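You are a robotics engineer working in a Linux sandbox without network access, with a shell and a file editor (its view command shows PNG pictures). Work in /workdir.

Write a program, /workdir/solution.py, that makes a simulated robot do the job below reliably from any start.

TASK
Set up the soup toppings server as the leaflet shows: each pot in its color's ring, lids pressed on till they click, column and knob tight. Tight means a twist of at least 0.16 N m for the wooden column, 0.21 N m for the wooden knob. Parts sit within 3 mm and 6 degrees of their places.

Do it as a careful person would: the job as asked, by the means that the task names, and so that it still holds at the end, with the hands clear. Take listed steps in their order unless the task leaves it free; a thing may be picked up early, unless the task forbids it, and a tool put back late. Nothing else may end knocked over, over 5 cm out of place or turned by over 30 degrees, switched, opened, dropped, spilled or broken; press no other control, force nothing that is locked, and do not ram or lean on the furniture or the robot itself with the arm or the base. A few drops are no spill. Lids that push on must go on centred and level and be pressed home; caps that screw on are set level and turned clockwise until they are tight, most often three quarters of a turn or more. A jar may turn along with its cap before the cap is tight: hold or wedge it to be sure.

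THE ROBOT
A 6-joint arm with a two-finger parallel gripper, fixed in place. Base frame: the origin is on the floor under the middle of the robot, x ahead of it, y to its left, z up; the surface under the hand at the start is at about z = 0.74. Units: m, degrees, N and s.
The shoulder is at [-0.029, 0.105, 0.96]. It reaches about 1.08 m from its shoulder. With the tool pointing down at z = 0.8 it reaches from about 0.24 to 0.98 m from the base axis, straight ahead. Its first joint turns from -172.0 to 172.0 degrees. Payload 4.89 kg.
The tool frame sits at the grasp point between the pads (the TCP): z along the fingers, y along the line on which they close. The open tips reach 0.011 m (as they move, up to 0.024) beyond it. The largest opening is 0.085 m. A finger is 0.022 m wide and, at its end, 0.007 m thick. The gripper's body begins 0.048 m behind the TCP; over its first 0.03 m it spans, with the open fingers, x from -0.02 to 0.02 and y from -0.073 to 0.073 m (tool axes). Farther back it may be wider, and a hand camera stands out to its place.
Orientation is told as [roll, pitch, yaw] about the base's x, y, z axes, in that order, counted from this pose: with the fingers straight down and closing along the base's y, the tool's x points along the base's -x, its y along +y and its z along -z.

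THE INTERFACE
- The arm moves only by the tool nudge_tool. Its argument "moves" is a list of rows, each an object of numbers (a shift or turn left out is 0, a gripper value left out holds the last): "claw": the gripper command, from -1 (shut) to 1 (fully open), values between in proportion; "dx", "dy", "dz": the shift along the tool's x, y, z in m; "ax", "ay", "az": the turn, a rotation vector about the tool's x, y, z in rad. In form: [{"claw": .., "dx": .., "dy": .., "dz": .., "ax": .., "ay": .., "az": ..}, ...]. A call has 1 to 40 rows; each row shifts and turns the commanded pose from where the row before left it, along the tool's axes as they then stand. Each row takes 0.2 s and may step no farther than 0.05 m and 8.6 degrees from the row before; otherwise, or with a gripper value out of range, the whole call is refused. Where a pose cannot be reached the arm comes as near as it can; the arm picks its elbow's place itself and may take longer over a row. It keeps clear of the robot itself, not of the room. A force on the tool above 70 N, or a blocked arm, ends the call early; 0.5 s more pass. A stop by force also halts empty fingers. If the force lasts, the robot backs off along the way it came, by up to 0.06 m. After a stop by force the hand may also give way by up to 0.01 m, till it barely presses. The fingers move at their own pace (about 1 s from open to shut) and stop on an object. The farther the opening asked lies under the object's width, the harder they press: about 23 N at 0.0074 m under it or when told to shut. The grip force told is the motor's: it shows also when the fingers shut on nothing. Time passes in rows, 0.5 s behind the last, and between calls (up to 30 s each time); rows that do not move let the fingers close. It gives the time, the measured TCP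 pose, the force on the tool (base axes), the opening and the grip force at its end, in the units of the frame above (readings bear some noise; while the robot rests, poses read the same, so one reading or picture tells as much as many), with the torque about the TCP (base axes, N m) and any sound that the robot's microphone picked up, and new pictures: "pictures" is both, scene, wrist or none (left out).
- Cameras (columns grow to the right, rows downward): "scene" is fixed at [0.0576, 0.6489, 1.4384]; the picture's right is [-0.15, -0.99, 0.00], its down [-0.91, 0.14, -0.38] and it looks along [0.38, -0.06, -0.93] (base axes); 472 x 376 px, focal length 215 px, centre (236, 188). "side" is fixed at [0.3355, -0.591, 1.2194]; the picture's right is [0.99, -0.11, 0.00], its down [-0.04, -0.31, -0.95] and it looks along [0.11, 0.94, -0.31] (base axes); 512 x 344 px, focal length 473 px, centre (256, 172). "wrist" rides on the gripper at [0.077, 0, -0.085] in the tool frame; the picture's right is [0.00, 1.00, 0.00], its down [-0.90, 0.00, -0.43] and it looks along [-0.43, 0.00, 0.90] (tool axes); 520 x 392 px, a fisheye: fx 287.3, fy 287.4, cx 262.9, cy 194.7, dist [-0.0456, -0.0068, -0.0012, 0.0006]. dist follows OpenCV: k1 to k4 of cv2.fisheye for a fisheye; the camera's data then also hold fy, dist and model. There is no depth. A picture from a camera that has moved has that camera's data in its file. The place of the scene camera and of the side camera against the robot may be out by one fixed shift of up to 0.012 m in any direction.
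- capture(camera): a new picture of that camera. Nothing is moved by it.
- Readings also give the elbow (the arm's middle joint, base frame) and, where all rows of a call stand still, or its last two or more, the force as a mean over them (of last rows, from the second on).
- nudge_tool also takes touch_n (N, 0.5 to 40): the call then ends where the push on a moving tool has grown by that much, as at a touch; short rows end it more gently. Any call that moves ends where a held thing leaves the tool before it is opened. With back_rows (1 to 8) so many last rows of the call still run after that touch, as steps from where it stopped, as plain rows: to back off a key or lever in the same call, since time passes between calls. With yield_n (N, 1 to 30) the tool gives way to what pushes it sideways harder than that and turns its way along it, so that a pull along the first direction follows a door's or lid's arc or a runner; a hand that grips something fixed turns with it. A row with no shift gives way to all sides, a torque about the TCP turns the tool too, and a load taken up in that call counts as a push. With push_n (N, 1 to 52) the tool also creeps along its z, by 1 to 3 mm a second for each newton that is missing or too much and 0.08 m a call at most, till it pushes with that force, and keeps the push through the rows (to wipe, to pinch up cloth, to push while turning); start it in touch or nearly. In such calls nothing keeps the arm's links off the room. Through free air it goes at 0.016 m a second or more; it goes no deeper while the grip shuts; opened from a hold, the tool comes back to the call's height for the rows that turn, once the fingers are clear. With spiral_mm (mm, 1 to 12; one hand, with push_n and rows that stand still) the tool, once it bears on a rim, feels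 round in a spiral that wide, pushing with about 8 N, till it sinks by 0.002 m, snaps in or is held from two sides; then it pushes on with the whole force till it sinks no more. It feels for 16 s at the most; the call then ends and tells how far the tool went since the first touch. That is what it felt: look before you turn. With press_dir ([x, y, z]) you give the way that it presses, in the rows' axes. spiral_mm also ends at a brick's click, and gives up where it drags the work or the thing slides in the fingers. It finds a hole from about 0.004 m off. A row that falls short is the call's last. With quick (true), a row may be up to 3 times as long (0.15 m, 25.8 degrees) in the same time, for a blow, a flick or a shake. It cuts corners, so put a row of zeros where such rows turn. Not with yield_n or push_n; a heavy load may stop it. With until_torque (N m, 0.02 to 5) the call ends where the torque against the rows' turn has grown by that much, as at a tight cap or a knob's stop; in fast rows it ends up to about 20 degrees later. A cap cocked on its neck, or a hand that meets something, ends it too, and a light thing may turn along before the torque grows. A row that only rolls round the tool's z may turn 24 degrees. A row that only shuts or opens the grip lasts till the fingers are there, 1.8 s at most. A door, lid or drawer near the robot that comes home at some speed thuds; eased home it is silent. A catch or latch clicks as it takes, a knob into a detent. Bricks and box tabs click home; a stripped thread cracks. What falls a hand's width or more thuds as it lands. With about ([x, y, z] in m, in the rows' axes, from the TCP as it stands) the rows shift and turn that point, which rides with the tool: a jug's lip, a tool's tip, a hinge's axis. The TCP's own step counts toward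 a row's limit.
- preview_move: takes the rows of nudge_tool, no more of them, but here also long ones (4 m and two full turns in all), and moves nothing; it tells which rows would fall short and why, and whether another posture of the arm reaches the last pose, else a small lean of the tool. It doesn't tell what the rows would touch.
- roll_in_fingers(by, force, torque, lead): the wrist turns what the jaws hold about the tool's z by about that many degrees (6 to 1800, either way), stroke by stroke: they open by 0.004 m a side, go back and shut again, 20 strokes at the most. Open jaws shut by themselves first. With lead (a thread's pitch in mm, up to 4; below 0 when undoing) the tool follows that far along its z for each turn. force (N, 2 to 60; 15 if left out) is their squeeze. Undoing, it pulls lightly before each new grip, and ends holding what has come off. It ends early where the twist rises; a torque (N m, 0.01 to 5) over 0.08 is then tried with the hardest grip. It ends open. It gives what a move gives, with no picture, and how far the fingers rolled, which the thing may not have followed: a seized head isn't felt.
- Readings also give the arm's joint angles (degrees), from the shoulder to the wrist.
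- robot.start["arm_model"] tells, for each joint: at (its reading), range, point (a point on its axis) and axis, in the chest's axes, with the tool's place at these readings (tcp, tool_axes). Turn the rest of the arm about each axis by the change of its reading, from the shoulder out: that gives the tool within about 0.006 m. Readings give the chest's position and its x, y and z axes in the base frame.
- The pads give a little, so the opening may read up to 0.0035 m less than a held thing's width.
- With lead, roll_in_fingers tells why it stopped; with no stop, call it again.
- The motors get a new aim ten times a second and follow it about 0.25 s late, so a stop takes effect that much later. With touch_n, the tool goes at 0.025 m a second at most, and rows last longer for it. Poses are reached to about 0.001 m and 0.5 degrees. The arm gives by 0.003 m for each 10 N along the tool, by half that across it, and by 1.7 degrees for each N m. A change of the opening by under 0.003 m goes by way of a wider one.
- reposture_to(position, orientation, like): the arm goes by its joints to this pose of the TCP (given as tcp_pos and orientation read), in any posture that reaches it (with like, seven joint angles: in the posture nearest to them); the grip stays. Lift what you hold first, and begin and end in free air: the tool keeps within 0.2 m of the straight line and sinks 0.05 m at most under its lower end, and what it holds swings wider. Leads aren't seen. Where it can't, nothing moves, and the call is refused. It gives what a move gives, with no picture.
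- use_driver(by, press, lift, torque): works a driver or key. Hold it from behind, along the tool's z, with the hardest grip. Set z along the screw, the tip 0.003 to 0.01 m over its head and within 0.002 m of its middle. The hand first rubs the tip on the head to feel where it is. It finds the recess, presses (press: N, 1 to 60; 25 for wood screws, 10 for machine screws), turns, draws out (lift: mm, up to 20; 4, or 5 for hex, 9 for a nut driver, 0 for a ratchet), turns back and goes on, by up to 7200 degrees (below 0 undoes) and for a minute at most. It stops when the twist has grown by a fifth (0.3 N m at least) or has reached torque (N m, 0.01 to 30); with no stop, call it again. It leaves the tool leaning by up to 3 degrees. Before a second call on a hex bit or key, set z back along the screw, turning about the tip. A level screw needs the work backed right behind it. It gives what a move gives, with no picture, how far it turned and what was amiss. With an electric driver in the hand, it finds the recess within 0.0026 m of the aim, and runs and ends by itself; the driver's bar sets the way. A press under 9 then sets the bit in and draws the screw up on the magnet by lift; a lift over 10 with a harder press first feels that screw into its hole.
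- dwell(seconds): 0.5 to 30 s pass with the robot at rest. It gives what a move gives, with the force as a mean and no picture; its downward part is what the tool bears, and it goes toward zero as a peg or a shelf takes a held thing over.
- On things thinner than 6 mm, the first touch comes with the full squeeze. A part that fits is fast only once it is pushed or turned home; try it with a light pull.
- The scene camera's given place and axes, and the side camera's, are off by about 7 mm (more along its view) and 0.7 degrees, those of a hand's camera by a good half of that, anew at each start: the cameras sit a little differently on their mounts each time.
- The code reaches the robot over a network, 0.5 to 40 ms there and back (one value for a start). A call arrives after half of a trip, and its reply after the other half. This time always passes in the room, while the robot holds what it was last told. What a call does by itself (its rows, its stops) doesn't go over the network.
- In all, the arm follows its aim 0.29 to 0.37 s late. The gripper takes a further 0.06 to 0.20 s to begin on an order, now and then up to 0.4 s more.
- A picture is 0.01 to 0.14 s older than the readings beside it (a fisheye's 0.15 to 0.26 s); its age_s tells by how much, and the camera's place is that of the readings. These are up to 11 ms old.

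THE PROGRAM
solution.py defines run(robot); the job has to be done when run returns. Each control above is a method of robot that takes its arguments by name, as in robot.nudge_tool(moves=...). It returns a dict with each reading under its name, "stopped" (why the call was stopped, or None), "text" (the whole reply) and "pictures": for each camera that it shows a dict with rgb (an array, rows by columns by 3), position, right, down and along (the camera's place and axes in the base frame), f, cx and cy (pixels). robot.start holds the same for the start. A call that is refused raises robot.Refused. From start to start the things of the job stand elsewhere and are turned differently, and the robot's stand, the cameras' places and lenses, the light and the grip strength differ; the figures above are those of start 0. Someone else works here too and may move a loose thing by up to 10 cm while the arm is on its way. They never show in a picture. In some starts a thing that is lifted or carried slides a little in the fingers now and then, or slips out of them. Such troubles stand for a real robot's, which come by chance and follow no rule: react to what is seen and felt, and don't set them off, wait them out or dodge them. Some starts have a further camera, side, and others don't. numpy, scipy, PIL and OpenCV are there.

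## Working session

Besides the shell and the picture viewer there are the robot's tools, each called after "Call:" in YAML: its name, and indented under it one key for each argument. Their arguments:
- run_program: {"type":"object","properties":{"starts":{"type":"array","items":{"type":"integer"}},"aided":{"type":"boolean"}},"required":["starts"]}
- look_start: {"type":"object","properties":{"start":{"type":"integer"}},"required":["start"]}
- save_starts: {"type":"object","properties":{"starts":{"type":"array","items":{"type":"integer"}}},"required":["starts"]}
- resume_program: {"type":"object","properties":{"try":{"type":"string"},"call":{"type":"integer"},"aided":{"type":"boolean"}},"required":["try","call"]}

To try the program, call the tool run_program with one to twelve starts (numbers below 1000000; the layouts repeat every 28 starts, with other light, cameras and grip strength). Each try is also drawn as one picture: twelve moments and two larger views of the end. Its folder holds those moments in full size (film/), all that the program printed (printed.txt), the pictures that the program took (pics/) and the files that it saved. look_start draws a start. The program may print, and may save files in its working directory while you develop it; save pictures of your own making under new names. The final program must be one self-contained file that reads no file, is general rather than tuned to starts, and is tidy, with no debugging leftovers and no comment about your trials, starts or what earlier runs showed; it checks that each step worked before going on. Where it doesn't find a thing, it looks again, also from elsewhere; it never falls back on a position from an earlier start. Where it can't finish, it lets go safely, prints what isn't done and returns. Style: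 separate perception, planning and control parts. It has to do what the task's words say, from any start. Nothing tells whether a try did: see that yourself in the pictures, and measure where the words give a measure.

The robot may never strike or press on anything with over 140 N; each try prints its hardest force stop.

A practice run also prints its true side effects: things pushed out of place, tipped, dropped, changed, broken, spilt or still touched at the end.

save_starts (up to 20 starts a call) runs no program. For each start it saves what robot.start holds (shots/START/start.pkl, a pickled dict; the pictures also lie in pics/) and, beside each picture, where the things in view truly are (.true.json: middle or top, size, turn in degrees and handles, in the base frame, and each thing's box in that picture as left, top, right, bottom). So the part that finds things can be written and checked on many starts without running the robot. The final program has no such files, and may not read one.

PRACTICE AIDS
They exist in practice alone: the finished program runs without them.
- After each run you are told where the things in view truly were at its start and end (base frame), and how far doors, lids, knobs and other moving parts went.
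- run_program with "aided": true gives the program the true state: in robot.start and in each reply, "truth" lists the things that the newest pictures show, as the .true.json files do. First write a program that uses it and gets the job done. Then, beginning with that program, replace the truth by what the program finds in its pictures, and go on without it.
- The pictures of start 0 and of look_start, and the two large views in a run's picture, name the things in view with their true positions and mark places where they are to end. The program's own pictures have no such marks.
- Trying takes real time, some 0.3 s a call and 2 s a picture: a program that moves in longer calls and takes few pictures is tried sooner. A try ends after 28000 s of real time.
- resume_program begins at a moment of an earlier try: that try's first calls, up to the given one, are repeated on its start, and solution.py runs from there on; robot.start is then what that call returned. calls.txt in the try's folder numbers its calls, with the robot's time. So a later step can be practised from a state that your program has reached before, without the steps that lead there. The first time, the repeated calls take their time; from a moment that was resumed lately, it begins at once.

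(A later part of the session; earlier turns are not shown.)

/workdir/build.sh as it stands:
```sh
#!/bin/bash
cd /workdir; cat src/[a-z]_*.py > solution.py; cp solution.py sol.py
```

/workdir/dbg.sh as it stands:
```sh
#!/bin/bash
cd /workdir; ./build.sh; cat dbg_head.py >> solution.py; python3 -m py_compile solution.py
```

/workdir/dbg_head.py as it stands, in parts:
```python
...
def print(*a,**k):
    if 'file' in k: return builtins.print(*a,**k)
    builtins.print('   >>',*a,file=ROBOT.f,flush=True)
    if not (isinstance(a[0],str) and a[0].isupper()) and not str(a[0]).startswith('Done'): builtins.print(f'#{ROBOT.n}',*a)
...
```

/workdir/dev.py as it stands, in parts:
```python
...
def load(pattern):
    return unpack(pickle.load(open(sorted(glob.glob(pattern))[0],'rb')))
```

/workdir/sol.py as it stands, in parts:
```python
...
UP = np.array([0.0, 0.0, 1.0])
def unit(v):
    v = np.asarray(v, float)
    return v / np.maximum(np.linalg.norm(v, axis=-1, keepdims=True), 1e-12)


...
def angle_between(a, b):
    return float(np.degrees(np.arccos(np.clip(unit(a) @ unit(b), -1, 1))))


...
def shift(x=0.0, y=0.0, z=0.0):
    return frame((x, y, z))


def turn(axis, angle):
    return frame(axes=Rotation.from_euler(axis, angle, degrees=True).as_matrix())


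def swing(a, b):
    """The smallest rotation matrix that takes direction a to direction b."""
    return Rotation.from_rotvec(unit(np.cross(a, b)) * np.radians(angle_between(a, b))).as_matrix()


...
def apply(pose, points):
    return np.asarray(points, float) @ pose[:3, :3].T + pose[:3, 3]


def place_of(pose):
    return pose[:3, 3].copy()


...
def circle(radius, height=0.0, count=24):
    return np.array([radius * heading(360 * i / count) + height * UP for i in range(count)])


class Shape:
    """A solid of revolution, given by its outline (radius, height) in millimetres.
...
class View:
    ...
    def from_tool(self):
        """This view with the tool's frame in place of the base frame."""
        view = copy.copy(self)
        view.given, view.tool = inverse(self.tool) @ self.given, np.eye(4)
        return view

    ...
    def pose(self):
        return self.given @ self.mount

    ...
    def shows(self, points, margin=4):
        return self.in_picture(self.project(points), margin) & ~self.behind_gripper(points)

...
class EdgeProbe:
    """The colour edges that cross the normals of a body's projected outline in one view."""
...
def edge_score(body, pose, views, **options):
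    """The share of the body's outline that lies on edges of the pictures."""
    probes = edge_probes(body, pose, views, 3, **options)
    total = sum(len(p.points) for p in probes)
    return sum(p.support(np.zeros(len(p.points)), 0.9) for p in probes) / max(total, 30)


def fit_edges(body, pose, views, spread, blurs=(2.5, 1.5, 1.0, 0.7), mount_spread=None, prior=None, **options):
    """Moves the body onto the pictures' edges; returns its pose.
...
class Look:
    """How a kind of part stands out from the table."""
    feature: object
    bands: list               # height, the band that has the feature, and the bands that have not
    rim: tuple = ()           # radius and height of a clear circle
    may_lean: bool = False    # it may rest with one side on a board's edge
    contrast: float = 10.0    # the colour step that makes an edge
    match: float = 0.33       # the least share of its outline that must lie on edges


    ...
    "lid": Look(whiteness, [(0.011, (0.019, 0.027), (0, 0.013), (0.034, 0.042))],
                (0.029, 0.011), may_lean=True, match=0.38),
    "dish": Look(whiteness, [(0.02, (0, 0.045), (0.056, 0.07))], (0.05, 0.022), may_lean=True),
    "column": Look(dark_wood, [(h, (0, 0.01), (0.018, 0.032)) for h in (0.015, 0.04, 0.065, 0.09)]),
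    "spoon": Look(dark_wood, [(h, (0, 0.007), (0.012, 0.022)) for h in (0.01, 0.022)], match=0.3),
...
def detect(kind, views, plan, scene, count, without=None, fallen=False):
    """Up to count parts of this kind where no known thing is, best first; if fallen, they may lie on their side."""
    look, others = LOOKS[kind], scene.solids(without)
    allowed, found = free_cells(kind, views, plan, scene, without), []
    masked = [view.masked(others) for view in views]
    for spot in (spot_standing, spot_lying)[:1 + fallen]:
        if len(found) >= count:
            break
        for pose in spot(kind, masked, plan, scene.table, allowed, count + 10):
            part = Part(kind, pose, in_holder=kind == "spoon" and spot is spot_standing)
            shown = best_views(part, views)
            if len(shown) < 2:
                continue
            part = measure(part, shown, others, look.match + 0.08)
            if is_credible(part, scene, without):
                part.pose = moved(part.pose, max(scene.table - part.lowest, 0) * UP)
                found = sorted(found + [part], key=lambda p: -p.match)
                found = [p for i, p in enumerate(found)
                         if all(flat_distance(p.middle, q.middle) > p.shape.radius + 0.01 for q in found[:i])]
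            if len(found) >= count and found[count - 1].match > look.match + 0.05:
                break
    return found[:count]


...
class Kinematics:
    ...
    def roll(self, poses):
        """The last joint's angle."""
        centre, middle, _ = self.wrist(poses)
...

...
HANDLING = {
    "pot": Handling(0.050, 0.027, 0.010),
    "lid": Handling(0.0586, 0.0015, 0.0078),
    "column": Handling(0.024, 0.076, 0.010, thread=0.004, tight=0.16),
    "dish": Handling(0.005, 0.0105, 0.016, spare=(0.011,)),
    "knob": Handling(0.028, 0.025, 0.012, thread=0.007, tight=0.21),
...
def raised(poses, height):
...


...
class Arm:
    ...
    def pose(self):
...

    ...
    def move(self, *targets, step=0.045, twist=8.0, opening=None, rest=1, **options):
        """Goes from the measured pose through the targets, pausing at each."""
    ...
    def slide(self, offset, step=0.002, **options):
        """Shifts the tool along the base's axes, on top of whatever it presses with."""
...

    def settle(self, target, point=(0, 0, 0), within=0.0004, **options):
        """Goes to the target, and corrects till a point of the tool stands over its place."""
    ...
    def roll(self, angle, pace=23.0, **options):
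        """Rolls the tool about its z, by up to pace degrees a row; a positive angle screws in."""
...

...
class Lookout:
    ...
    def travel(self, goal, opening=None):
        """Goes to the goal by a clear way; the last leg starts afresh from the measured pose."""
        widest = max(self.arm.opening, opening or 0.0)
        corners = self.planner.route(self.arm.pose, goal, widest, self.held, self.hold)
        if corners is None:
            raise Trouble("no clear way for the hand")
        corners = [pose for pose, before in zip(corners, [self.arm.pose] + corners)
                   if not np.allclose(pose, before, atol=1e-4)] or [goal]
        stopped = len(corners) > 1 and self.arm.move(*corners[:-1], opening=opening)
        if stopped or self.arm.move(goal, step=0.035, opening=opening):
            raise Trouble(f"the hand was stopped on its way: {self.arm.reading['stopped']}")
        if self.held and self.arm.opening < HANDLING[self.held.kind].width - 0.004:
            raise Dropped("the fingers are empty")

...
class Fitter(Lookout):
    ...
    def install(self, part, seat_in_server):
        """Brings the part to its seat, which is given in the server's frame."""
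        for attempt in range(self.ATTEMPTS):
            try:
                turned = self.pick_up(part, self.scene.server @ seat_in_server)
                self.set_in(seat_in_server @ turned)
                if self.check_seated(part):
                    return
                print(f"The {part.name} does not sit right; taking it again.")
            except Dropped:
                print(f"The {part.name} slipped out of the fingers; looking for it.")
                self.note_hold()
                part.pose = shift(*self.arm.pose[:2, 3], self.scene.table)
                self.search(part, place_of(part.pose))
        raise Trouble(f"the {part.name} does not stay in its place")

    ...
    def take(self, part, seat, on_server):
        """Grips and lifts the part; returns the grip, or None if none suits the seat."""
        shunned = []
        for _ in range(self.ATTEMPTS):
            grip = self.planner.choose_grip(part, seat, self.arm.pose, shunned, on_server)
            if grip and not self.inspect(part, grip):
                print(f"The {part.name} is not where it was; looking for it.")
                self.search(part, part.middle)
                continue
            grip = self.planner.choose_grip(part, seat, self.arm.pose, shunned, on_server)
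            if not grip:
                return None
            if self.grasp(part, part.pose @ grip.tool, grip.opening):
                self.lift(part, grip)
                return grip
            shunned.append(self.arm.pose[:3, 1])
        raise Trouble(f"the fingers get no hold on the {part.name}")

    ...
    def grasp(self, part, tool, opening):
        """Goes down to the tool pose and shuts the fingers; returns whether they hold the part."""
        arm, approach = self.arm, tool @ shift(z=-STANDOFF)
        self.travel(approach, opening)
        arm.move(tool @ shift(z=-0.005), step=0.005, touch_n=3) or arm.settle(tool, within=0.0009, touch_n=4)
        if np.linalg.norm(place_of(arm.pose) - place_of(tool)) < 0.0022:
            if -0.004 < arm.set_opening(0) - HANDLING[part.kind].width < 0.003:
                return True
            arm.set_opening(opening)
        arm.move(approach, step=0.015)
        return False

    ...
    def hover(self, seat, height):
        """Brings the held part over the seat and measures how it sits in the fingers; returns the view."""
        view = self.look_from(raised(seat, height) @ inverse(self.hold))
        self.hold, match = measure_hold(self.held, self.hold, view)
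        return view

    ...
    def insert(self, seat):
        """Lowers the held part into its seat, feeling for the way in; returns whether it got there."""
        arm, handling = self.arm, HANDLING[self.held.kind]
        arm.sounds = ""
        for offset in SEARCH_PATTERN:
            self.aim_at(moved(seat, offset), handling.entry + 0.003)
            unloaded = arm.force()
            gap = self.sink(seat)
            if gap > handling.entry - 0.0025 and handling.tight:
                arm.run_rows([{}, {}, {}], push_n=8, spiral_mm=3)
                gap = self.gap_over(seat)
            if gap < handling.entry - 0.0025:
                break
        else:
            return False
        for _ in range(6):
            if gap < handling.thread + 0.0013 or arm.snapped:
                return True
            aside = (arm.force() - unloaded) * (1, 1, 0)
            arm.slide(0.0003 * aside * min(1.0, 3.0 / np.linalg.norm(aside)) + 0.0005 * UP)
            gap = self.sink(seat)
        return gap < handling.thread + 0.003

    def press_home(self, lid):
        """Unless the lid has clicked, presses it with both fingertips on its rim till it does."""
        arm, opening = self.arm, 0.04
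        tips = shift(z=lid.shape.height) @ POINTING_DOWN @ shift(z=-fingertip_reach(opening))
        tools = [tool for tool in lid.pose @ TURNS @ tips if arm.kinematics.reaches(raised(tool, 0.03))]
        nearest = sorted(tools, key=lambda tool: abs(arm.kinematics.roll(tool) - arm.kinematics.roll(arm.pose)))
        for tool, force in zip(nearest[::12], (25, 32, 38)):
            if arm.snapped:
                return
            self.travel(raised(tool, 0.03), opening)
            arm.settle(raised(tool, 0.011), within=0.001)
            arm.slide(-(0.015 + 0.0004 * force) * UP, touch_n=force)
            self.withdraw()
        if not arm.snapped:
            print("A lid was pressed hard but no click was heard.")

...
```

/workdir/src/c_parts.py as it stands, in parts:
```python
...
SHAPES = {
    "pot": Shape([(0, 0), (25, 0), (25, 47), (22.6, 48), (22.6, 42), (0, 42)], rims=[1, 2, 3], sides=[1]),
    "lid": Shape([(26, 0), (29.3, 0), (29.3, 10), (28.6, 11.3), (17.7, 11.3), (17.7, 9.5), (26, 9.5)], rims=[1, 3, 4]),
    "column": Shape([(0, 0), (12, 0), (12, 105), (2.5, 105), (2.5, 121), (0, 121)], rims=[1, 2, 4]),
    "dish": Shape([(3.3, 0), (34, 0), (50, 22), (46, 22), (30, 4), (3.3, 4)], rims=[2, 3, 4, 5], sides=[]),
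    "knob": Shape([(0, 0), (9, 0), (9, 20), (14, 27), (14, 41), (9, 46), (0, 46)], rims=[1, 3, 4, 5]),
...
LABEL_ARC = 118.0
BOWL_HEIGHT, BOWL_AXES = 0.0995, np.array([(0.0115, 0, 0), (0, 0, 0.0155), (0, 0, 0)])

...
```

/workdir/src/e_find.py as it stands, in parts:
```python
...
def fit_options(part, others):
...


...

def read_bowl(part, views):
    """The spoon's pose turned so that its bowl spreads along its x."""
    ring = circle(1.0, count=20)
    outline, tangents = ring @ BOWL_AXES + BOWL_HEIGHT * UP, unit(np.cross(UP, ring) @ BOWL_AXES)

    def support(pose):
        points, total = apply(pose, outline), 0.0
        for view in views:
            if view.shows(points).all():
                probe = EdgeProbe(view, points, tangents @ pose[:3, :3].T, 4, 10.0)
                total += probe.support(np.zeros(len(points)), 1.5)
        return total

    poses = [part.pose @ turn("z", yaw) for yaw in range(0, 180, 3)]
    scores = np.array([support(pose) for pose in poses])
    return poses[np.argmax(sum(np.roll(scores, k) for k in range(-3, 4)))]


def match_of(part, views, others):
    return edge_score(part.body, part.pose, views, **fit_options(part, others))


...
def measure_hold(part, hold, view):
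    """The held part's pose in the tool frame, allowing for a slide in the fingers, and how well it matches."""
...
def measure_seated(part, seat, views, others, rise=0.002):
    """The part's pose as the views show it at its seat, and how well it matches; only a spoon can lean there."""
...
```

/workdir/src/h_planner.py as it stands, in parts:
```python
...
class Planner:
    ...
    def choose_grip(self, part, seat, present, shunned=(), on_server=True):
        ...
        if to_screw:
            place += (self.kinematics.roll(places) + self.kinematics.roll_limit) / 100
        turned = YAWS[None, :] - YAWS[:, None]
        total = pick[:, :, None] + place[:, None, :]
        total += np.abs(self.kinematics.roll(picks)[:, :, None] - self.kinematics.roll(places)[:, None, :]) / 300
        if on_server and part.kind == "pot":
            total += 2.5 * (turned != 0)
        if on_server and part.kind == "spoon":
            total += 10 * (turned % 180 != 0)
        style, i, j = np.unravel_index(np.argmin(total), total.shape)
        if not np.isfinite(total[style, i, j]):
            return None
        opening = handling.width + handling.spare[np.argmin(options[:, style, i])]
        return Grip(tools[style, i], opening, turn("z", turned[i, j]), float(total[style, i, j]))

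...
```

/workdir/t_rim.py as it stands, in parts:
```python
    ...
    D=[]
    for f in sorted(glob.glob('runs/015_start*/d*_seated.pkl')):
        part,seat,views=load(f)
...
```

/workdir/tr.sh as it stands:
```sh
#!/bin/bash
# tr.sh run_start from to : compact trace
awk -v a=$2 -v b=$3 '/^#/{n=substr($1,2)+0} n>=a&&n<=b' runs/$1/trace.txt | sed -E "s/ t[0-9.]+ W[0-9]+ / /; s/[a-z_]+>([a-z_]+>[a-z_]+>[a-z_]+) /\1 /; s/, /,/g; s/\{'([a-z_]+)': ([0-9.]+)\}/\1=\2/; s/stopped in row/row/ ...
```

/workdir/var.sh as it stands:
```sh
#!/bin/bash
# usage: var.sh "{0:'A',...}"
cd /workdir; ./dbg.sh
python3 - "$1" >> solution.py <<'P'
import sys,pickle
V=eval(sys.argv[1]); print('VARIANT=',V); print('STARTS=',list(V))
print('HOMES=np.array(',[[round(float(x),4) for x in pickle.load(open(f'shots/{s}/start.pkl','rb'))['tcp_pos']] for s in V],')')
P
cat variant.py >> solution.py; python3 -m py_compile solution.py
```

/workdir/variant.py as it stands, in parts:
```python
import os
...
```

```bash
cd /workdir && python3 - <<'E'
import re
def sub(f,a,b):
    s=open(f).read(); assert s.count(a)==1,(f,a,s.count(a)); open(f,'w').write(s.replace(a,b))
f='src/c_parts.py'
sub(f,'''    "pot": Shape([(0, 0), (25, 0), (25, 47), (22.6, 48), (22.6, 42), (0, 42)], rims=[1, 2, 3], sides=[1]),
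    "lid": Shape([(26, 0), (29.3, 0), (29.3, 10), (28.6, 11.3), (17.7, 11.3), (17.7, 9.5), (26, 9.5)], rims=[1, 3, 4]),
''','''    "pot": Shape([(0, 0), (25, 0), (24.9, 46.2), (22.6, 47.5), (22.6, 42), (0, 42)], rims=[1, 2, 3], sides=[1]),
    "lid": Shape([(26, 0), (29.3, 0), (29.3, 1), (29.3, 9), (28.5, 9.7), (17.5, 9.7), (17.5, 8), (26, 8)],
                 rims=[2, 4, 5], sides=[2]),
''')
sub(f,'(34, 0), (50, 22), (46, 22), (30, 4), (3.3, 4)], rims=[2, 3, 4, 5], sides=[])','(34, 0), (50.2, 22), (46, 22), (30, 4), (3.3, 4)], rims=[2, 5], sides=[])')
sub(f,'BOWL_HEIGHT, BOWL_AXES = 0.0995, np.array([(0.0115, 0, 0), (0, 0, 0.0155), (0, 0, 0)])','BOWL_CENTRE, BOWL_RADII = np.array([0, -0.00155, 0.1007]), np.array([0.0108, 0.0034, 0.0155])')
f='src/e_find.py'
s=open(f).read()
a=s.index('def read_bowl'); b=s.index('def match_of')
s=s[:a]+'''def bowl_outline(pose, view):
    """The outline of a spoon's bowl, an ellipsoid, as the view shows it: points and tangents."""
    axes, centre = pose[:3, :3] * BOWL_RADII, apply(pose, BOWL_CENTRE)
    eye = np.linalg.solve(axes, view.eye - centre)
    ring = circle(1.0, count=32) @ swing(UP, eye).T
    nearness = 1 / (eye @ eye)
    return (ring * np.sqrt(1 - nearness) + eye * nearness) @ axes.T + centre, unit(np.cross(eye, ring) @ axes.T)


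def read_bowl(part, views):
    """The spoon's pose turned so that its bowl spreads along its x and bulges toward its -y."""
    def support(pose):
        outlines = [(view, *bowl_outline(pose, view)) for view in views]
        return sum(EdgeProbe(view, points, tangents, 4, 6.0).support(np.zeros(len(points)), 1.2)
                   for view, points, tangents in outlines if view.shows(points).all())

    poses = [part.pose @ turn("z", yaw) for yaw in range(0, 360, 3)]
    scores = np.array([support(pose) for pose in poses])
    return poses[np.argmax(sum(np.roll(scores, k) for k in range(-2, 3)))]


'''+s[b:]
open(f,'w').write(s)
sub('src/h_planner.py','total += 10 * (turned % 180 != 0)','total += 3 * (turned != 0) + 7 * (turned % 180 != 0)')
E
./build.sh; python3 - <<'E'
from dev import *
for f in sorted(glob.glob('runs/015_start*/d*_hold.pkl')):
    part,hold,v=load(f)
    if part.kind in('lid','dish','spoon','column'):
        h,m=measure_hold(part,hold,v)
        o=fit_options(part,[]); m0=edge_score(part.body,hold,[v.from_tool()],**o)
        raw=fit_edges(part.body,hold,[v.from_tool()],(0.003,0.0006,0.003,1.5,5,0),(4,2.5,1.5,1,.8),**o)
        print(f[9:22],part.kind,np.round((place_of(h)-place_of(hold))*1000,1),f'{angle_between(h[:3,2],hold[:3,2]):.1f} m{m:.2f} m0 {m0:.2f}','raw',np.round((place_of(raw)-place_of(hold))*1000,1),f'{angle_between(raw[:3,2],hold[:3,2]):.1f}')
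for f in sorted(glob.glob('runs/015_start*/d*_seated.pkl')):
    part,seat,views=load(f)
    if part.kind in('lid','dish'):
        p,m=measure_seated(part,seat,views,[])
        print(f[9:22],part.kind,len(views),np.round((place_of(p)-place_of(seat))*1000,1),round(m,2))
E
```

```text
start1/d0084_ lid [-0.5  0.   0.2] 0.0 m0.59 m0 0.30 raw [-1.3 -0.   0.4] 0.4
start1/d0133_ lid [-0.6  0.   0.6] 0.0 m0.58 m0 0.37 raw [-1.7  0.2  1.4] 1.2
start10/d0047 spoon [-0.4 -0.  -0.5] 10.4 m0.63 m0 0.54 raw [-0.4 -0.  -0.5] 10.4
start10/d0073 spoon [-8.9  0.7 18.5] 0.3 m0.63 m0 0.22 raw [-1.   0.9  1.5] 5.6
start10/d0097 spoon [-0.6  0.   0.4] 0.0 m0.64 m0 0.38 raw [ 1.8 -0.6  1.4] 2.1
start10/d0122 spoon [ 6.2 -0.3  3.4] 5.7 m0.64 m0 0.48 raw [ 6.2 -0.3  3.4] 5.7
start11/d0047 spoon [-0.9  0.  -0.2] 0.0 m0.54 m0 0.46 raw [-1.   0.3 -0.4] 1.2
start11/d0069 spoon [ 1.4  0.  -0.1] 0.0 m0.63 m0 0.64 raw [ 0.4 -0.  -0.4] 2.6
start11/d0094 spoon [-4.7  0.2  9.6] 4.2 m0.58 m0 0.50 raw [-0.4  0.1  1. ] 3.2
start11/d0121 spoon [ 0.4  0.  -0. ] 0.0 m0.58 m0 0.32 raw [ 0.5  0.9 -0.2] 0.7
start11/d0147 spoon [ 0.1  0.  -0.2] 0.0 m0.56 m0 0.43 raw [ 0.   0.7 -0.4] 0.6
start11/d0171 spoon [-0.   0.5 -0.7] 9.3 m0.57 m0 0.47 raw [-0.   0.5 -0.7] 9.3
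start12/d0049 spoon [-0.7  0.8  0.6] 3.4 m0.62 m0 0.31 raw [-0.7  0.8  0.6] 3.4
start12/d0079 spoon [-1.4  0.4  0.5] 3.4 m0.59 m0 0.36 raw [-1.4  0.4  0.5] 3.4
start12/d0107 spoon [-1.   0.   0.1] 0.0 m0.57 m0 0.30 raw [-0.9  0.8  0.2] 1.5
start2/d0047_ column [ 1.8  0.6 -3.2] 1.5 m0.49 m0 0.38 raw [ 1.8  0.6 -3.2] 1.5
start2/d0159_ dish [0.3 0.  1. ] 0.0 m0.67 m0 0.11 raw [-0.1 -0.5  3. ] 1.5
start2/d0222_ dish [-3.8 -0.7  0.8] 2.3 m0.76 m0 0.14 raw [-3.8 -0.7  0.8] 2.3
start21/d0047 column [ 0.8  0.  -1.1] 0.0 m0.52 m0 0.47 raw [ 0.6 -0.2 -2.7] 1.0
start21/d0134 dish [0.1 0.  1. ] 0.0 m0.63 m0 0.13 raw [-0.5  0.6  2.8] 0.9
start21/d0207 dish [-0.2  0.   0.9] 0.0 m0.70 m0 0.30 raw [-0.7  0.5  2.4] 0.5
start21/d0274 dish [0.2 0.  0.9] 0.0 m0.68 m0 0.18 raw [-1.   0.5  2.6] 1.8
start21/d0346 dish [-4.4  0.3  1.4] 2.2 m0.70 m0 0.09 raw [-4.4  0.3  1.4] 2.2
start21/d0416 dish [-0.3  0.   1.2] 0.0 m0.68 m0 0.19 raw [-1.1  0.6  3.1] 0.6
start21/d0448 dish [-0.  0.  1.] 0.0 m0.69 m0 0.17 raw [-1.2  0.6  2.7] 1.4
start4/d0076_ lid [-0.4  0.   0.3] 0.0 m0.53 m0 0.44 raw [-1.2 -0.   0.8] 1.1
start4/d0125_ lid [-0.5  0.   0.4] 0.0 m0.57 m0 0.39 raw [-1.4 -0.1  0.9] 1.1
start5/d0100_ lid [-0.6  0.   0.6] 0.0 m0.52 m0 0.36 raw [-1.5  0.1  1.5] 0.7
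start5/d0156_ lid [-0.5  0.   0.3] 0.0 m0.54 m0 0.34 raw [-1.5  0.1  0.8] 1.4
start6/d0076_ lid [-0.3  0.   0.2] 0.0 m0.60 m0 0.48 raw [-0.9 -0.1  0.5] 1.2
start6/d0127_ lid [-0.3  0.   0.4] 0.0 m0.62 m0 0.52 raw [-0.9  0.4  1. ] 1.4
start7/d0047_ column [ 0.7  0.  -0.5] 0.0 m0.52 m0 0.42 raw [ 0.7  0.6 -1.3] 0.7
start7/d0117_ dish [-0.1  0.   0.5] 0.0 m0.57 m0 0.17 raw [-0.9  0.7  1.6] 1.0
start8/d0051_ column [ 0.6  0.  -0.1] 0.0 m0.46 m0 0.25 raw [ 0.6  1.1 -0.3] 0.7
start8/d0147_ dish [-0.1  0.   1.2] 0.0 m0.58 m0 0.10 raw [0.2 0.7 3.1] 0.7
start9/d0050_ column [ 0.9  0.  -1. ] 0.0 m0.47 m0 0.38 raw [ 1.3  1.  -2.5] 0.8
start9/d0152_ dish [-0.1  0.   0.3] 0.0 m0.64 m0 0.42 raw [ 0.1 -0.6  1.1] 0.8
start1/d0099_ lid 1 [-1.  -0.3 -1.3] 0.68
start1/d0141_ lid 1 [ 0.   1.1 -0.6] 0.67
start2/d0237_ dish 1 [-0.2 -1.2  0.2] 0.69
start2/d0239_ dish 2 [-0.3 -1.1  0.1] 0.7
start2/d0241_ dish 3 [-0.4 -1.   0. ] 0.7
start21/d0192 dish 1 [-0.2  1.   0.4] 0.6
start21/d0194 dish 2 [0.2 0.8 0.1] 0.67
start21/d0196 dish 3 [0.3 0.8 0.2] 0.65
start21/d0259 dish 1 [-0.8  0.9 -0. ] 0.79
start21/d0261 dish 2 [-0.9  1.   0.1] 0.76
start21/d0263 dish 3 [-0.8  1.1  0.2] 0.72
start21/d0399 dish 1 [-0.2  1.3  0. ] 0.77
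start21/d0401 dish 2 [-0.2  1.2 -0. ] 0.74
start21/d0403 dish 3 [-0.2  1.1 -0. ] 0.71
start21/d0433 dish 1 [-0.1  1.3  0.1] 0.76
start21/d0435 dish 2 [0.  1.1 0. ] 0.75
start21/d0437 dish 3 [0.1 1.1 0.1] 0.71
start21/d0463 dish 1 [-0.7  1.1  0.2] 0.76
start21/d0465 dish 2 [-0.8  1.1  0.2] 0.75
start21/d0467 dish 3 [-0.8  1.1  0.2] 0.73
start4/d0085_ lid 1 [-0.6  0.1  0.1] 0.72
start4/d0131_ lid 1 [-0.  -0.6 -0.5] 0.72
start5/d0116_ lid 1 [ 0.8  0.5 -0.1] 0.68
start5/d0168_ lid 1 [ 0.1  0.3 -0.9] 0.72
start6/d0088_ lid 1 [-0.1  0.1  0. ] 0.75
start6/d0137_ lid 1 [ 0.3  0.1 -0.3] 0.79
start7/d0129_ dish 1 [-1.   0.7  0.2] 0.54
start7/d0131_ dish 2 [-0.6  0.7 -0. ] 0.62
start7/d0133_ dish 3 [-0.5  0.7  0. ] 0.59
start8/d0159_ dish 1 [-1.   0.   0.4] 0.53
start8/d0161_ dish 2 [-0.6 -0.3  0. ] 0.6
start8/d0163_ dish 3 [-0.6 -0.3  0.1] 0.63
start9/d0163_ dish 1 [ 0.6 -1.2  0.7] 0.62
start9/d0165_ dish 2 [ 0.6 -0.9  0.6] 0.65
start9/d0167_ dish 3 [ 0.5 -0.6  0.3] 0.64
```

```bash
cd /workdir && ./tr.sh 015_start8 140 160 200; echo; ./tr.sh 015_start2 155 240 170 | grep -v "settle\|force" | cut -c1-170 | head -60
```

```text
#140 take>grasp touch_n=3 [0.6582,0.365,0.7818] [-37.8,0.0,40.3] F[-0.5,0.2,0.2] T[0.0,0.02,-0.01] w0.0155 
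#141 grasp>settle touch_n=4 [0.6643,0.3616,0.7779] [-37.8,0.0,39.8] F[0.3,-0.6,-0.1] T[-0.01,0.01,-0.04] w0.0155 
#142 grasp>settle>slide touch_n=4 [0.6635,0.3611,0.7779] [-37.8,0.0,39.8] F[0.3,-0.7,-0.5] T[-0.03,0.01,0.06] w0.0155 
#143 take>grasp>set_opening [0.6636,0.361,0.7784] [-38.1,0.1,39.9] F[0.62,-0.51,0.99] T[-0.15,-0.06,-0.03] w0.0052 
#144 take>lift [0.6643,0.3617,0.8122] [-38.0,0.0,39.9] F[-0.7,-0.2,-0.7] T[0.05,0.04,-0.02] w0.005 
#145 look_from>travel [0.6638,0.3592,0.9381] [-38.1,0.1,39.9] F[-0.5,-0.7,-1.0] T[0.03,0.03,0.0] w0.0053 
#146 look_from>travel [0.4179,0.4526,0.9345] [-37.9,-0.2,58.4] F[0.7,-0.6,-0.4] T[0.03,0.04,0.02] w0.0048 
#147 hover>look_from>view [0.4182,0.4525,0.9344] [-37.9,-0.2,58.4] F[0.14,0.32,-1.02] T[0.06,0.02,0.02] w0.0048 PIC 
 >> HOLD dish [0.1 0. 1.2] 0.0 m0.29
 >> SERVER [-0.5 -0.5 0. ] -0.05 0.55
#148 aim_at>settle touch_n=5 [0.4189,0.4528,0.9183] [-37.9,-0.2,58.3] F[0.2,-0.4,0.1] T[0.05,0.08,0.01] w0.0048 
#149 aim_at>settle>slide touch_n=5 [0.418,0.4521,0.918] [-38.2,0.1,58.8] F[-0.8,-0.1,-1.1] T[0.01,0.03,0.02] w0.0048 
#150 aim_at>settle>slide touch_n=5 [0.4189,0.4526,0.9176] [-38.2,0.2,58.8] F[-0.3,0.0,0.2] T[0.0,0.06,0.03] w0.0048 
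#151 aim_at>settle>slide touch_n=5 [0.4188,0.4536,0.9174] [-38.2,0.2,58.8] F[-0.6,-0.2,-2.0] T[0.0,0.07,0.01] w0.0048 
#152 aim_at>settle>slide touch_n=5 [0.4179,0.4533,0.9172] [-38.2,0.1,58.8] F[-0.2,-0.6,-0.8] T[0.04,0.05,-0.01] w0.0048 
#153 aim_at>settle>slide touch_n=5 [0.4168,0.4527,0.9168] [-38.2,0.1,58.8] F[-0.5,0.2,-0.8] T[0.05,0.06,-0.01] w0.0048 
#154 aim_at>settle>slide touch_n=5 [0.4173,0.452,0.9167] [-38.2,0.1,58.8] F[1.0,-1.1,-0.8] T[0.05,0.01,0.0] w0.0048 
#155 set_in>insert>force seconds=0.8 [0.4173,0.452,0.9167] [-38.2,0.1,58.8] F[0.38,0.04,-0.7] T[0.05,0.02,0.01] w0.0048 
#156 insert>sink>slide touch_n=3.0 [0.4185,0.4524,0.8981] [-38.4,0.0,58.8] F[-0.2,-0.3,-1.0] T[0.05,0.01,-0.04] w0.0048 row 12: touch 
#157 set_in>let_go>set_opening [0.4186,0.4524,0.8982] [-38.0,-0.3,58.8] F[0.1,-0.31,-0.12] T[0.0,0.03,0.01] w0.0118 
#158 let_go>withdraw [0.3821,0.4746,0.9544] [-38.1,-0.3,58.8] F[-0.4,-0.2,0.8] T[-0.04,0.02,0.02] w0.0118 
#159 install>check_seated>view [0.3822,0.4746,0.9543] [-38.0,-0.3,58.8] F[0.1,-0.35,-0.02] T[0.01,-0.03,0.04] w0.0118 PIC 
 >> SEATED dish [-1.7 0.1 1. ] 0.0 0.23
#160 look_from>travel [0.4612,0.4046,1.0198] [0.0,-9.6,86.2] F[0.3,0.2,0.7] T[0.0,0.05,0.01] w0.0852 

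#155 take>grasp>set_opening [0.3723,0.2029,0.7707] [38.4,0.1,19.9] F[-0.21,0.62,1.4] T[0.07,0.07,-0.04] w0.0044 
#156 take>lift [0.3718,0.2026,0.8052] [38.1,0.0,20.0] F[0.2,0.2,-1.1] T[-0.05,0.01,0.03] w0.0044 
#157 look_from>travel [0.3731,0.2022,0.9389] [38.2,0.0,20.0] F[0.4,0.1,0.2] T[-0.03,0.0,0.01] w0.0044 
#158 look_from>travel [0.5509,0.4582,0.9375] [37.9,-0.2,55.6] F[1.0,0.3,-0.4] T[-0.05,-0.03,-0.03] w0.0044 
#159 hover>look_from>view [0.5508,0.4582,0.9373] [37.9,-0.1,55.7] F[-0.08,-0.1,-0.81] T[-0.02,-0.06,0.01] w0.0044 PIC 
 >> HOLD dish [4.2 0.2 1.4] 2.1 m0.30
 >> SERVER [ 0.8 -0.7 0. ] -0.13 0.64
#162 insert>sink>slide touch_n=3.0 [0.558,0.4598,0.9135] [39.0,1.8,57.1] F[-0.5,0.3,-0.7] T[-0.01,-0.04,-0.01] w0.0044 row 4: touch 
#171 insert>sink>slide touch_n=3.0 [0.5585,0.461,0.9138] [38.5,2.1,57.1] F[0.0,-0.2,-0.7] T[-0.02,-0.01,0.03] w0.0044 row 4: touch 
#174 insert>sink>slide touch_n=3.0 [0.5553,0.4605,0.9142] [38.5,2.0,57.1] F[0.6,0.5,-0.4] T[0.01,0.01,0.01] w0.0044 row 3: touch 
#180 insert>sink>slide touch_n=3.0 [0.5585,0.4621,0.9134] [39.1,2.2,57.6] F[-0.4,0.2,-0.5] T[-0.04,-0.03,0.0] w0.0044 row 4: touch 
#189 insert>sink>slide touch_n=3.0 [0.5568,0.4602,0.9135] [38.6,1.9,56.9] F[0.1,-0.5,-0.8] T[-0.02,0.0,0.0] w0.0037 row 4: touch 
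#192 insert>sink>slide touch_n=3.0 [0.5562,0.4616,0.9136] [38.6,1.9,56.9] F[-0.7,0.2,0.2] T[-0.02,-0.01,-0.03] w0.0037 row 4: touch 
#199 insert>sink>slide touch_n=3.0 [0.5582,0.4604,0.9136] [38.6,1.9,57.4] F[-0.4,-0.3,-0.6] T[0.02,0.0,0.03] w0.0037 row 4: touch 
#202 insert>sink>slide touch_n=3.0 [0.5592,0.4616,0.9127] [39.2,2.1,57.4] F[0.5,0.3,-0.3] T[-0.02,-0.06,-0.01] w0.0037 row 4: touch 
#205 insert>sink>slide touch_n=3.0 [0.5542,0.4596,0.9123] [38.4,2.0,56.9] F[-0.6,0.4,-1.6] T[-0.03,-0.01,0.04] w0.0037 row 5: touch 
#210 insert>sink>slide touch_n=3.0 [0.5583,0.4619,0.9132] [38.8,1.7,57.4] F[0.9,1.2,0.1] T[-0.04,0.0,0.0] w0.0037 row 4: touch 
#213 insert>sink>slide touch_n=3.0 [0.5568,0.4594,0.9134] [39.1,2.1,56.9] F[-0.3,0.1,-0.3] T[0.01,0.0,-0.02] w0.0037 row 4: touch 
#216 insert>sink>slide touch_n=3.0 [0.5554,0.462,0.914] [38.2,2.1,57.4] F[-0.4,-0.1,-0.1] T[-0.04,-0.06,-0.03] w0.0037 row 3: touch 
#219 insert>sink>slide touch_n=3.0 [0.5592,0.4592,0.9136] [38.5,1.8,56.9] F[-0.5,0.7,-0.9] T[0.01,-0.01,-0.02] w0.0037 row 4: touch 
#220 install>set_in [0.5585,0.4592,0.9388] [39.0,1.9,56.8] F[0.2,0.7,-0.9] T[-0.06,-0.07,-0.02] w0.0037 
#221 look_from>travel [0.5575,0.4614,0.9382] [38.5,2.2,57.3] F[-0.7,0.1,-1.5] T[0.0,-0.04,-0.03] w0.0037 
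#222 hover>look_from>view [0.5576,0.4614,0.9383] [38.5,2.2,57.3] F[-0.06,0.25,-0.64] T[-0.02,0.01,0.02] w0.0037 PIC 
 >> HOLD dish [-3.9 -0.4 0.6] 1.6 m0.36
 >> SERVER [ 0.6 -0.7 -0. ] -0.18 0.66
#231 insert>sink>slide touch_n=3.0 [0.5526,0.4564,0.9118] [38.6,0.3,55.8] F[-0.3,0.8,-0.4] T[-0.01,-0.07,-0.02] w0.0037 row 6: touch 
#233 set_in>insert>slide [0.5531,0.4561,0.9125] [38.8,0.3,55.8] F[0.3,0.8,-0.3] T[0.01,0.04,0.01] w0.0037 
#234 insert>sink>slide touch_n=3.0 [0.5524,0.4566,0.8979] [38.7,0.3,55.8] F[0.9,-0.8,-0.7] T[0.04,0.02,0.01] w0.0037 row 9: touch 
#235 set_in>let_go>set_opening [0.5523,0.4566,0.8979] [38.7,0.3,55.8] F[0.03,0.04,0.19] T[-0.03,0.03,0.03] w0.0118 
#236 let_go>withdraw [0.5899,0.4318,0.9529] [38.7,0.3,55.8] F[-0.6,-0.6,-0.2] T[0.02,0.0,0.01] w0.0118 
#237 install>check_seated>view [0.5898,0.4319,0.9528] [38.7,0.3,55.8] F[0.01,0.26,0.05] T[0.02,-0.01,0.01] w0.0118 PIC 
 >> SEATED dish [ 0.1 -1.8 0.7] 0.0 0.28
#238 look_from>travel [0.5073,0.4665,1.0209] [-0.1,-9.9,87.6] F[0.1,0.3,0.7] T[0.01,0.0,-0.02] w0.0848 
#239 look_at>look_from>view [0.5075,0.4664,1.0207] [-0.1,-10.0,87.5] F[0.0,0.04,0.14] T[0.01,0.01,-0.01] w0.0848 PIC 
 >> SEATED dish [-0.2 -1.3 0.5] 0.0 0.28
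#240 look_from>travel [0.4883,0.484,1.0198] [-0.1,-9.8,7.3] F[0.3,-0.7,0.6] T[-0.05,-0.03,0.0] w0.0848 
```

```bash
cd /workdir && cat > ed.py <<'E'
def sub(f,a,b):
    f='src/'+[x for x in __import__('os').listdir('src') if x.startswith(f)][0]
    s=open(f).read(); assert s.count(a)==1,(f,a,s.count(a)); open(f,'w').write(s.replace(a,b))
def between(f,a,b,new):
    f='src/'+[x for x in __import__('os').listdir('src') if x.startswith(f)][0]
    s=open(f).read(); assert s.count(a)==1,(f,a,s.count(a)); i=s.index(a); j=s.index(b,i+1) if b else len(s); open(f,'w').write(s[:i]+new+s[j:])
E
python3 - <<'E'
from ed import *
sub('e_','''    may_lean: bool = False    # it may rest with one side on a board's edge
''','''    may_lean: bool = False    # it may rest with one side on a board's edge
    may_lie: bool = True      # it may lie on its side
''')
sub('e_','(0.029, 0.011), may_lean=True, match=0.38),','(0.029, 0.010), may_lean=True, may_lie=False, match=0.38),')
sub('e_','''(0.056, 0.07))], (0.05, 0.022), may_lean=True),''','''(0.056, 0.07))],
                 (0.05, 0.022), may_lean=True, may_lie=False, match=0.38),''')
sub('e_','[:1 + fallen]:','[:1 + (fallen and look.may_lie)]:')
sub('k_','self.arm.opening < HANDLING[self.held.kind].width - 0.004:','self.arm.opening < 0.35 * HANDLING[self.held.kind].width:')
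sub('m_','''        self.hold, match = measure_hold(self.held, self.hold, view)
''','''        if self.held.kind != "spoon":
            self.hold, _ = measure_hold(self.held, self.hold, view)
''')
sub('m_','''        return gap < handling.thread + 0.003
''','''        # A spoon that has slid in the fingers meets the bottom early; once well in, it drops home by itself.
        return gap < (handling.entry - 0.006 if self.held.kind == "spoon" else handling.thread + 0.003)
''')
sub('m_','''            arm.settle(raised(tool, 0.011), within=0.001)
            arm.slide(-(0.015 + 0.0004 * force) * UP, touch_n=force)''','''            arm.settle(raised(tool, 0.013), within=0.001)
            arm.slide(-(0.016 + 0.0004 * force) * UP, touch_n=force)''')
sub('m_','for attempt in range(self.ATTEMPTS):','for _ in range(self.ATTEMPTS):')
sub('m_','''        arm.move(tool @ shift(z=-0.005), step=0.005, touch_n=3) or arm.settle(tool, within=0.0009, touch_n=4)
''','''        if not arm.move(tool @ shift(z=-0.005), step=0.005, touch_n=3):
            arm.settle(tool, within=0.0009, touch_n=4)
''')
E
./build.sh; cat t_det.py | head -30; F="['014_start0','015_start2','015_start21','015_start8']" python3 - < t_det.py 2>&1 | tail -40
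```

```text
from dev import *
import os,time
for f in eval(os.environ['F']):
    views,sc,_=load(f'runs/{f}/d*_detect_pot.pkl'); s=int(f.split('start')[1]); T=truth(s)
    plan=Plan(place_of(sc.server),0.72); line=f; t0=time.time()
    for kind,n in COUNTS.items():
        found=detect(kind,views,plan,sc,n,fallen=kind=='knob'); sc.parts+=found; line+=f' {kind}:'
        for p in found:
            t=min(T,key=lambda t:flat_distance(t['centre'],p.middle));d=np.linalg.norm(t['centre']-p.middle)
            line+=f" {p.match*100:.0f}"+('?' if d>0.004 and kind not in('knob','column') else '')
    print(line,f'{time.time()-t0:.0f}s')
014_start0 pot: 60 59 59 58 57 54 lid: 82 80? 78 77 76 57 dish: 90 column: 62 spoon: 59 54 47 knob: 56 24s
015_start2 pot: 67 66 64 63 62 57 lid: 84 79? 79 71 67 65 dish: 91 column: 71 spoon: 62 54 53 knob: 47 29s
015_start21 pot: 64 64 61 58 57 56 lid: 79 78 78 78 76? 55 dish: 88 column: 74 spoon: 62 62 50 knob: 53 21s
015_start8 pot: 59 56 56 55 50 47 lid: 77 76 75? 73 73 69 dish: 86 column: 59 spoon: 54 46 45 knob: 47 23s
```

```bash
cd /workdir && python3 - <<'E'
from ed import *
sub('e_','(0.029, 0.010), may_lean=True, may_lie=False, match=0.38),','(0.029, 0.010), may_lean=True, may_lie=False, match=0.4),')
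sub('e_','(0.05, 0.022), may_lean=True, may_lie=False, match=0.38),','(0.05, 0.022), may_lean=True, may_lie=False, match=0.42),')
E
./var.sh "{2:'B',21:'B',13:'B',14:'B',10:'C',17:'C'}"
```

```text
(no output)
```

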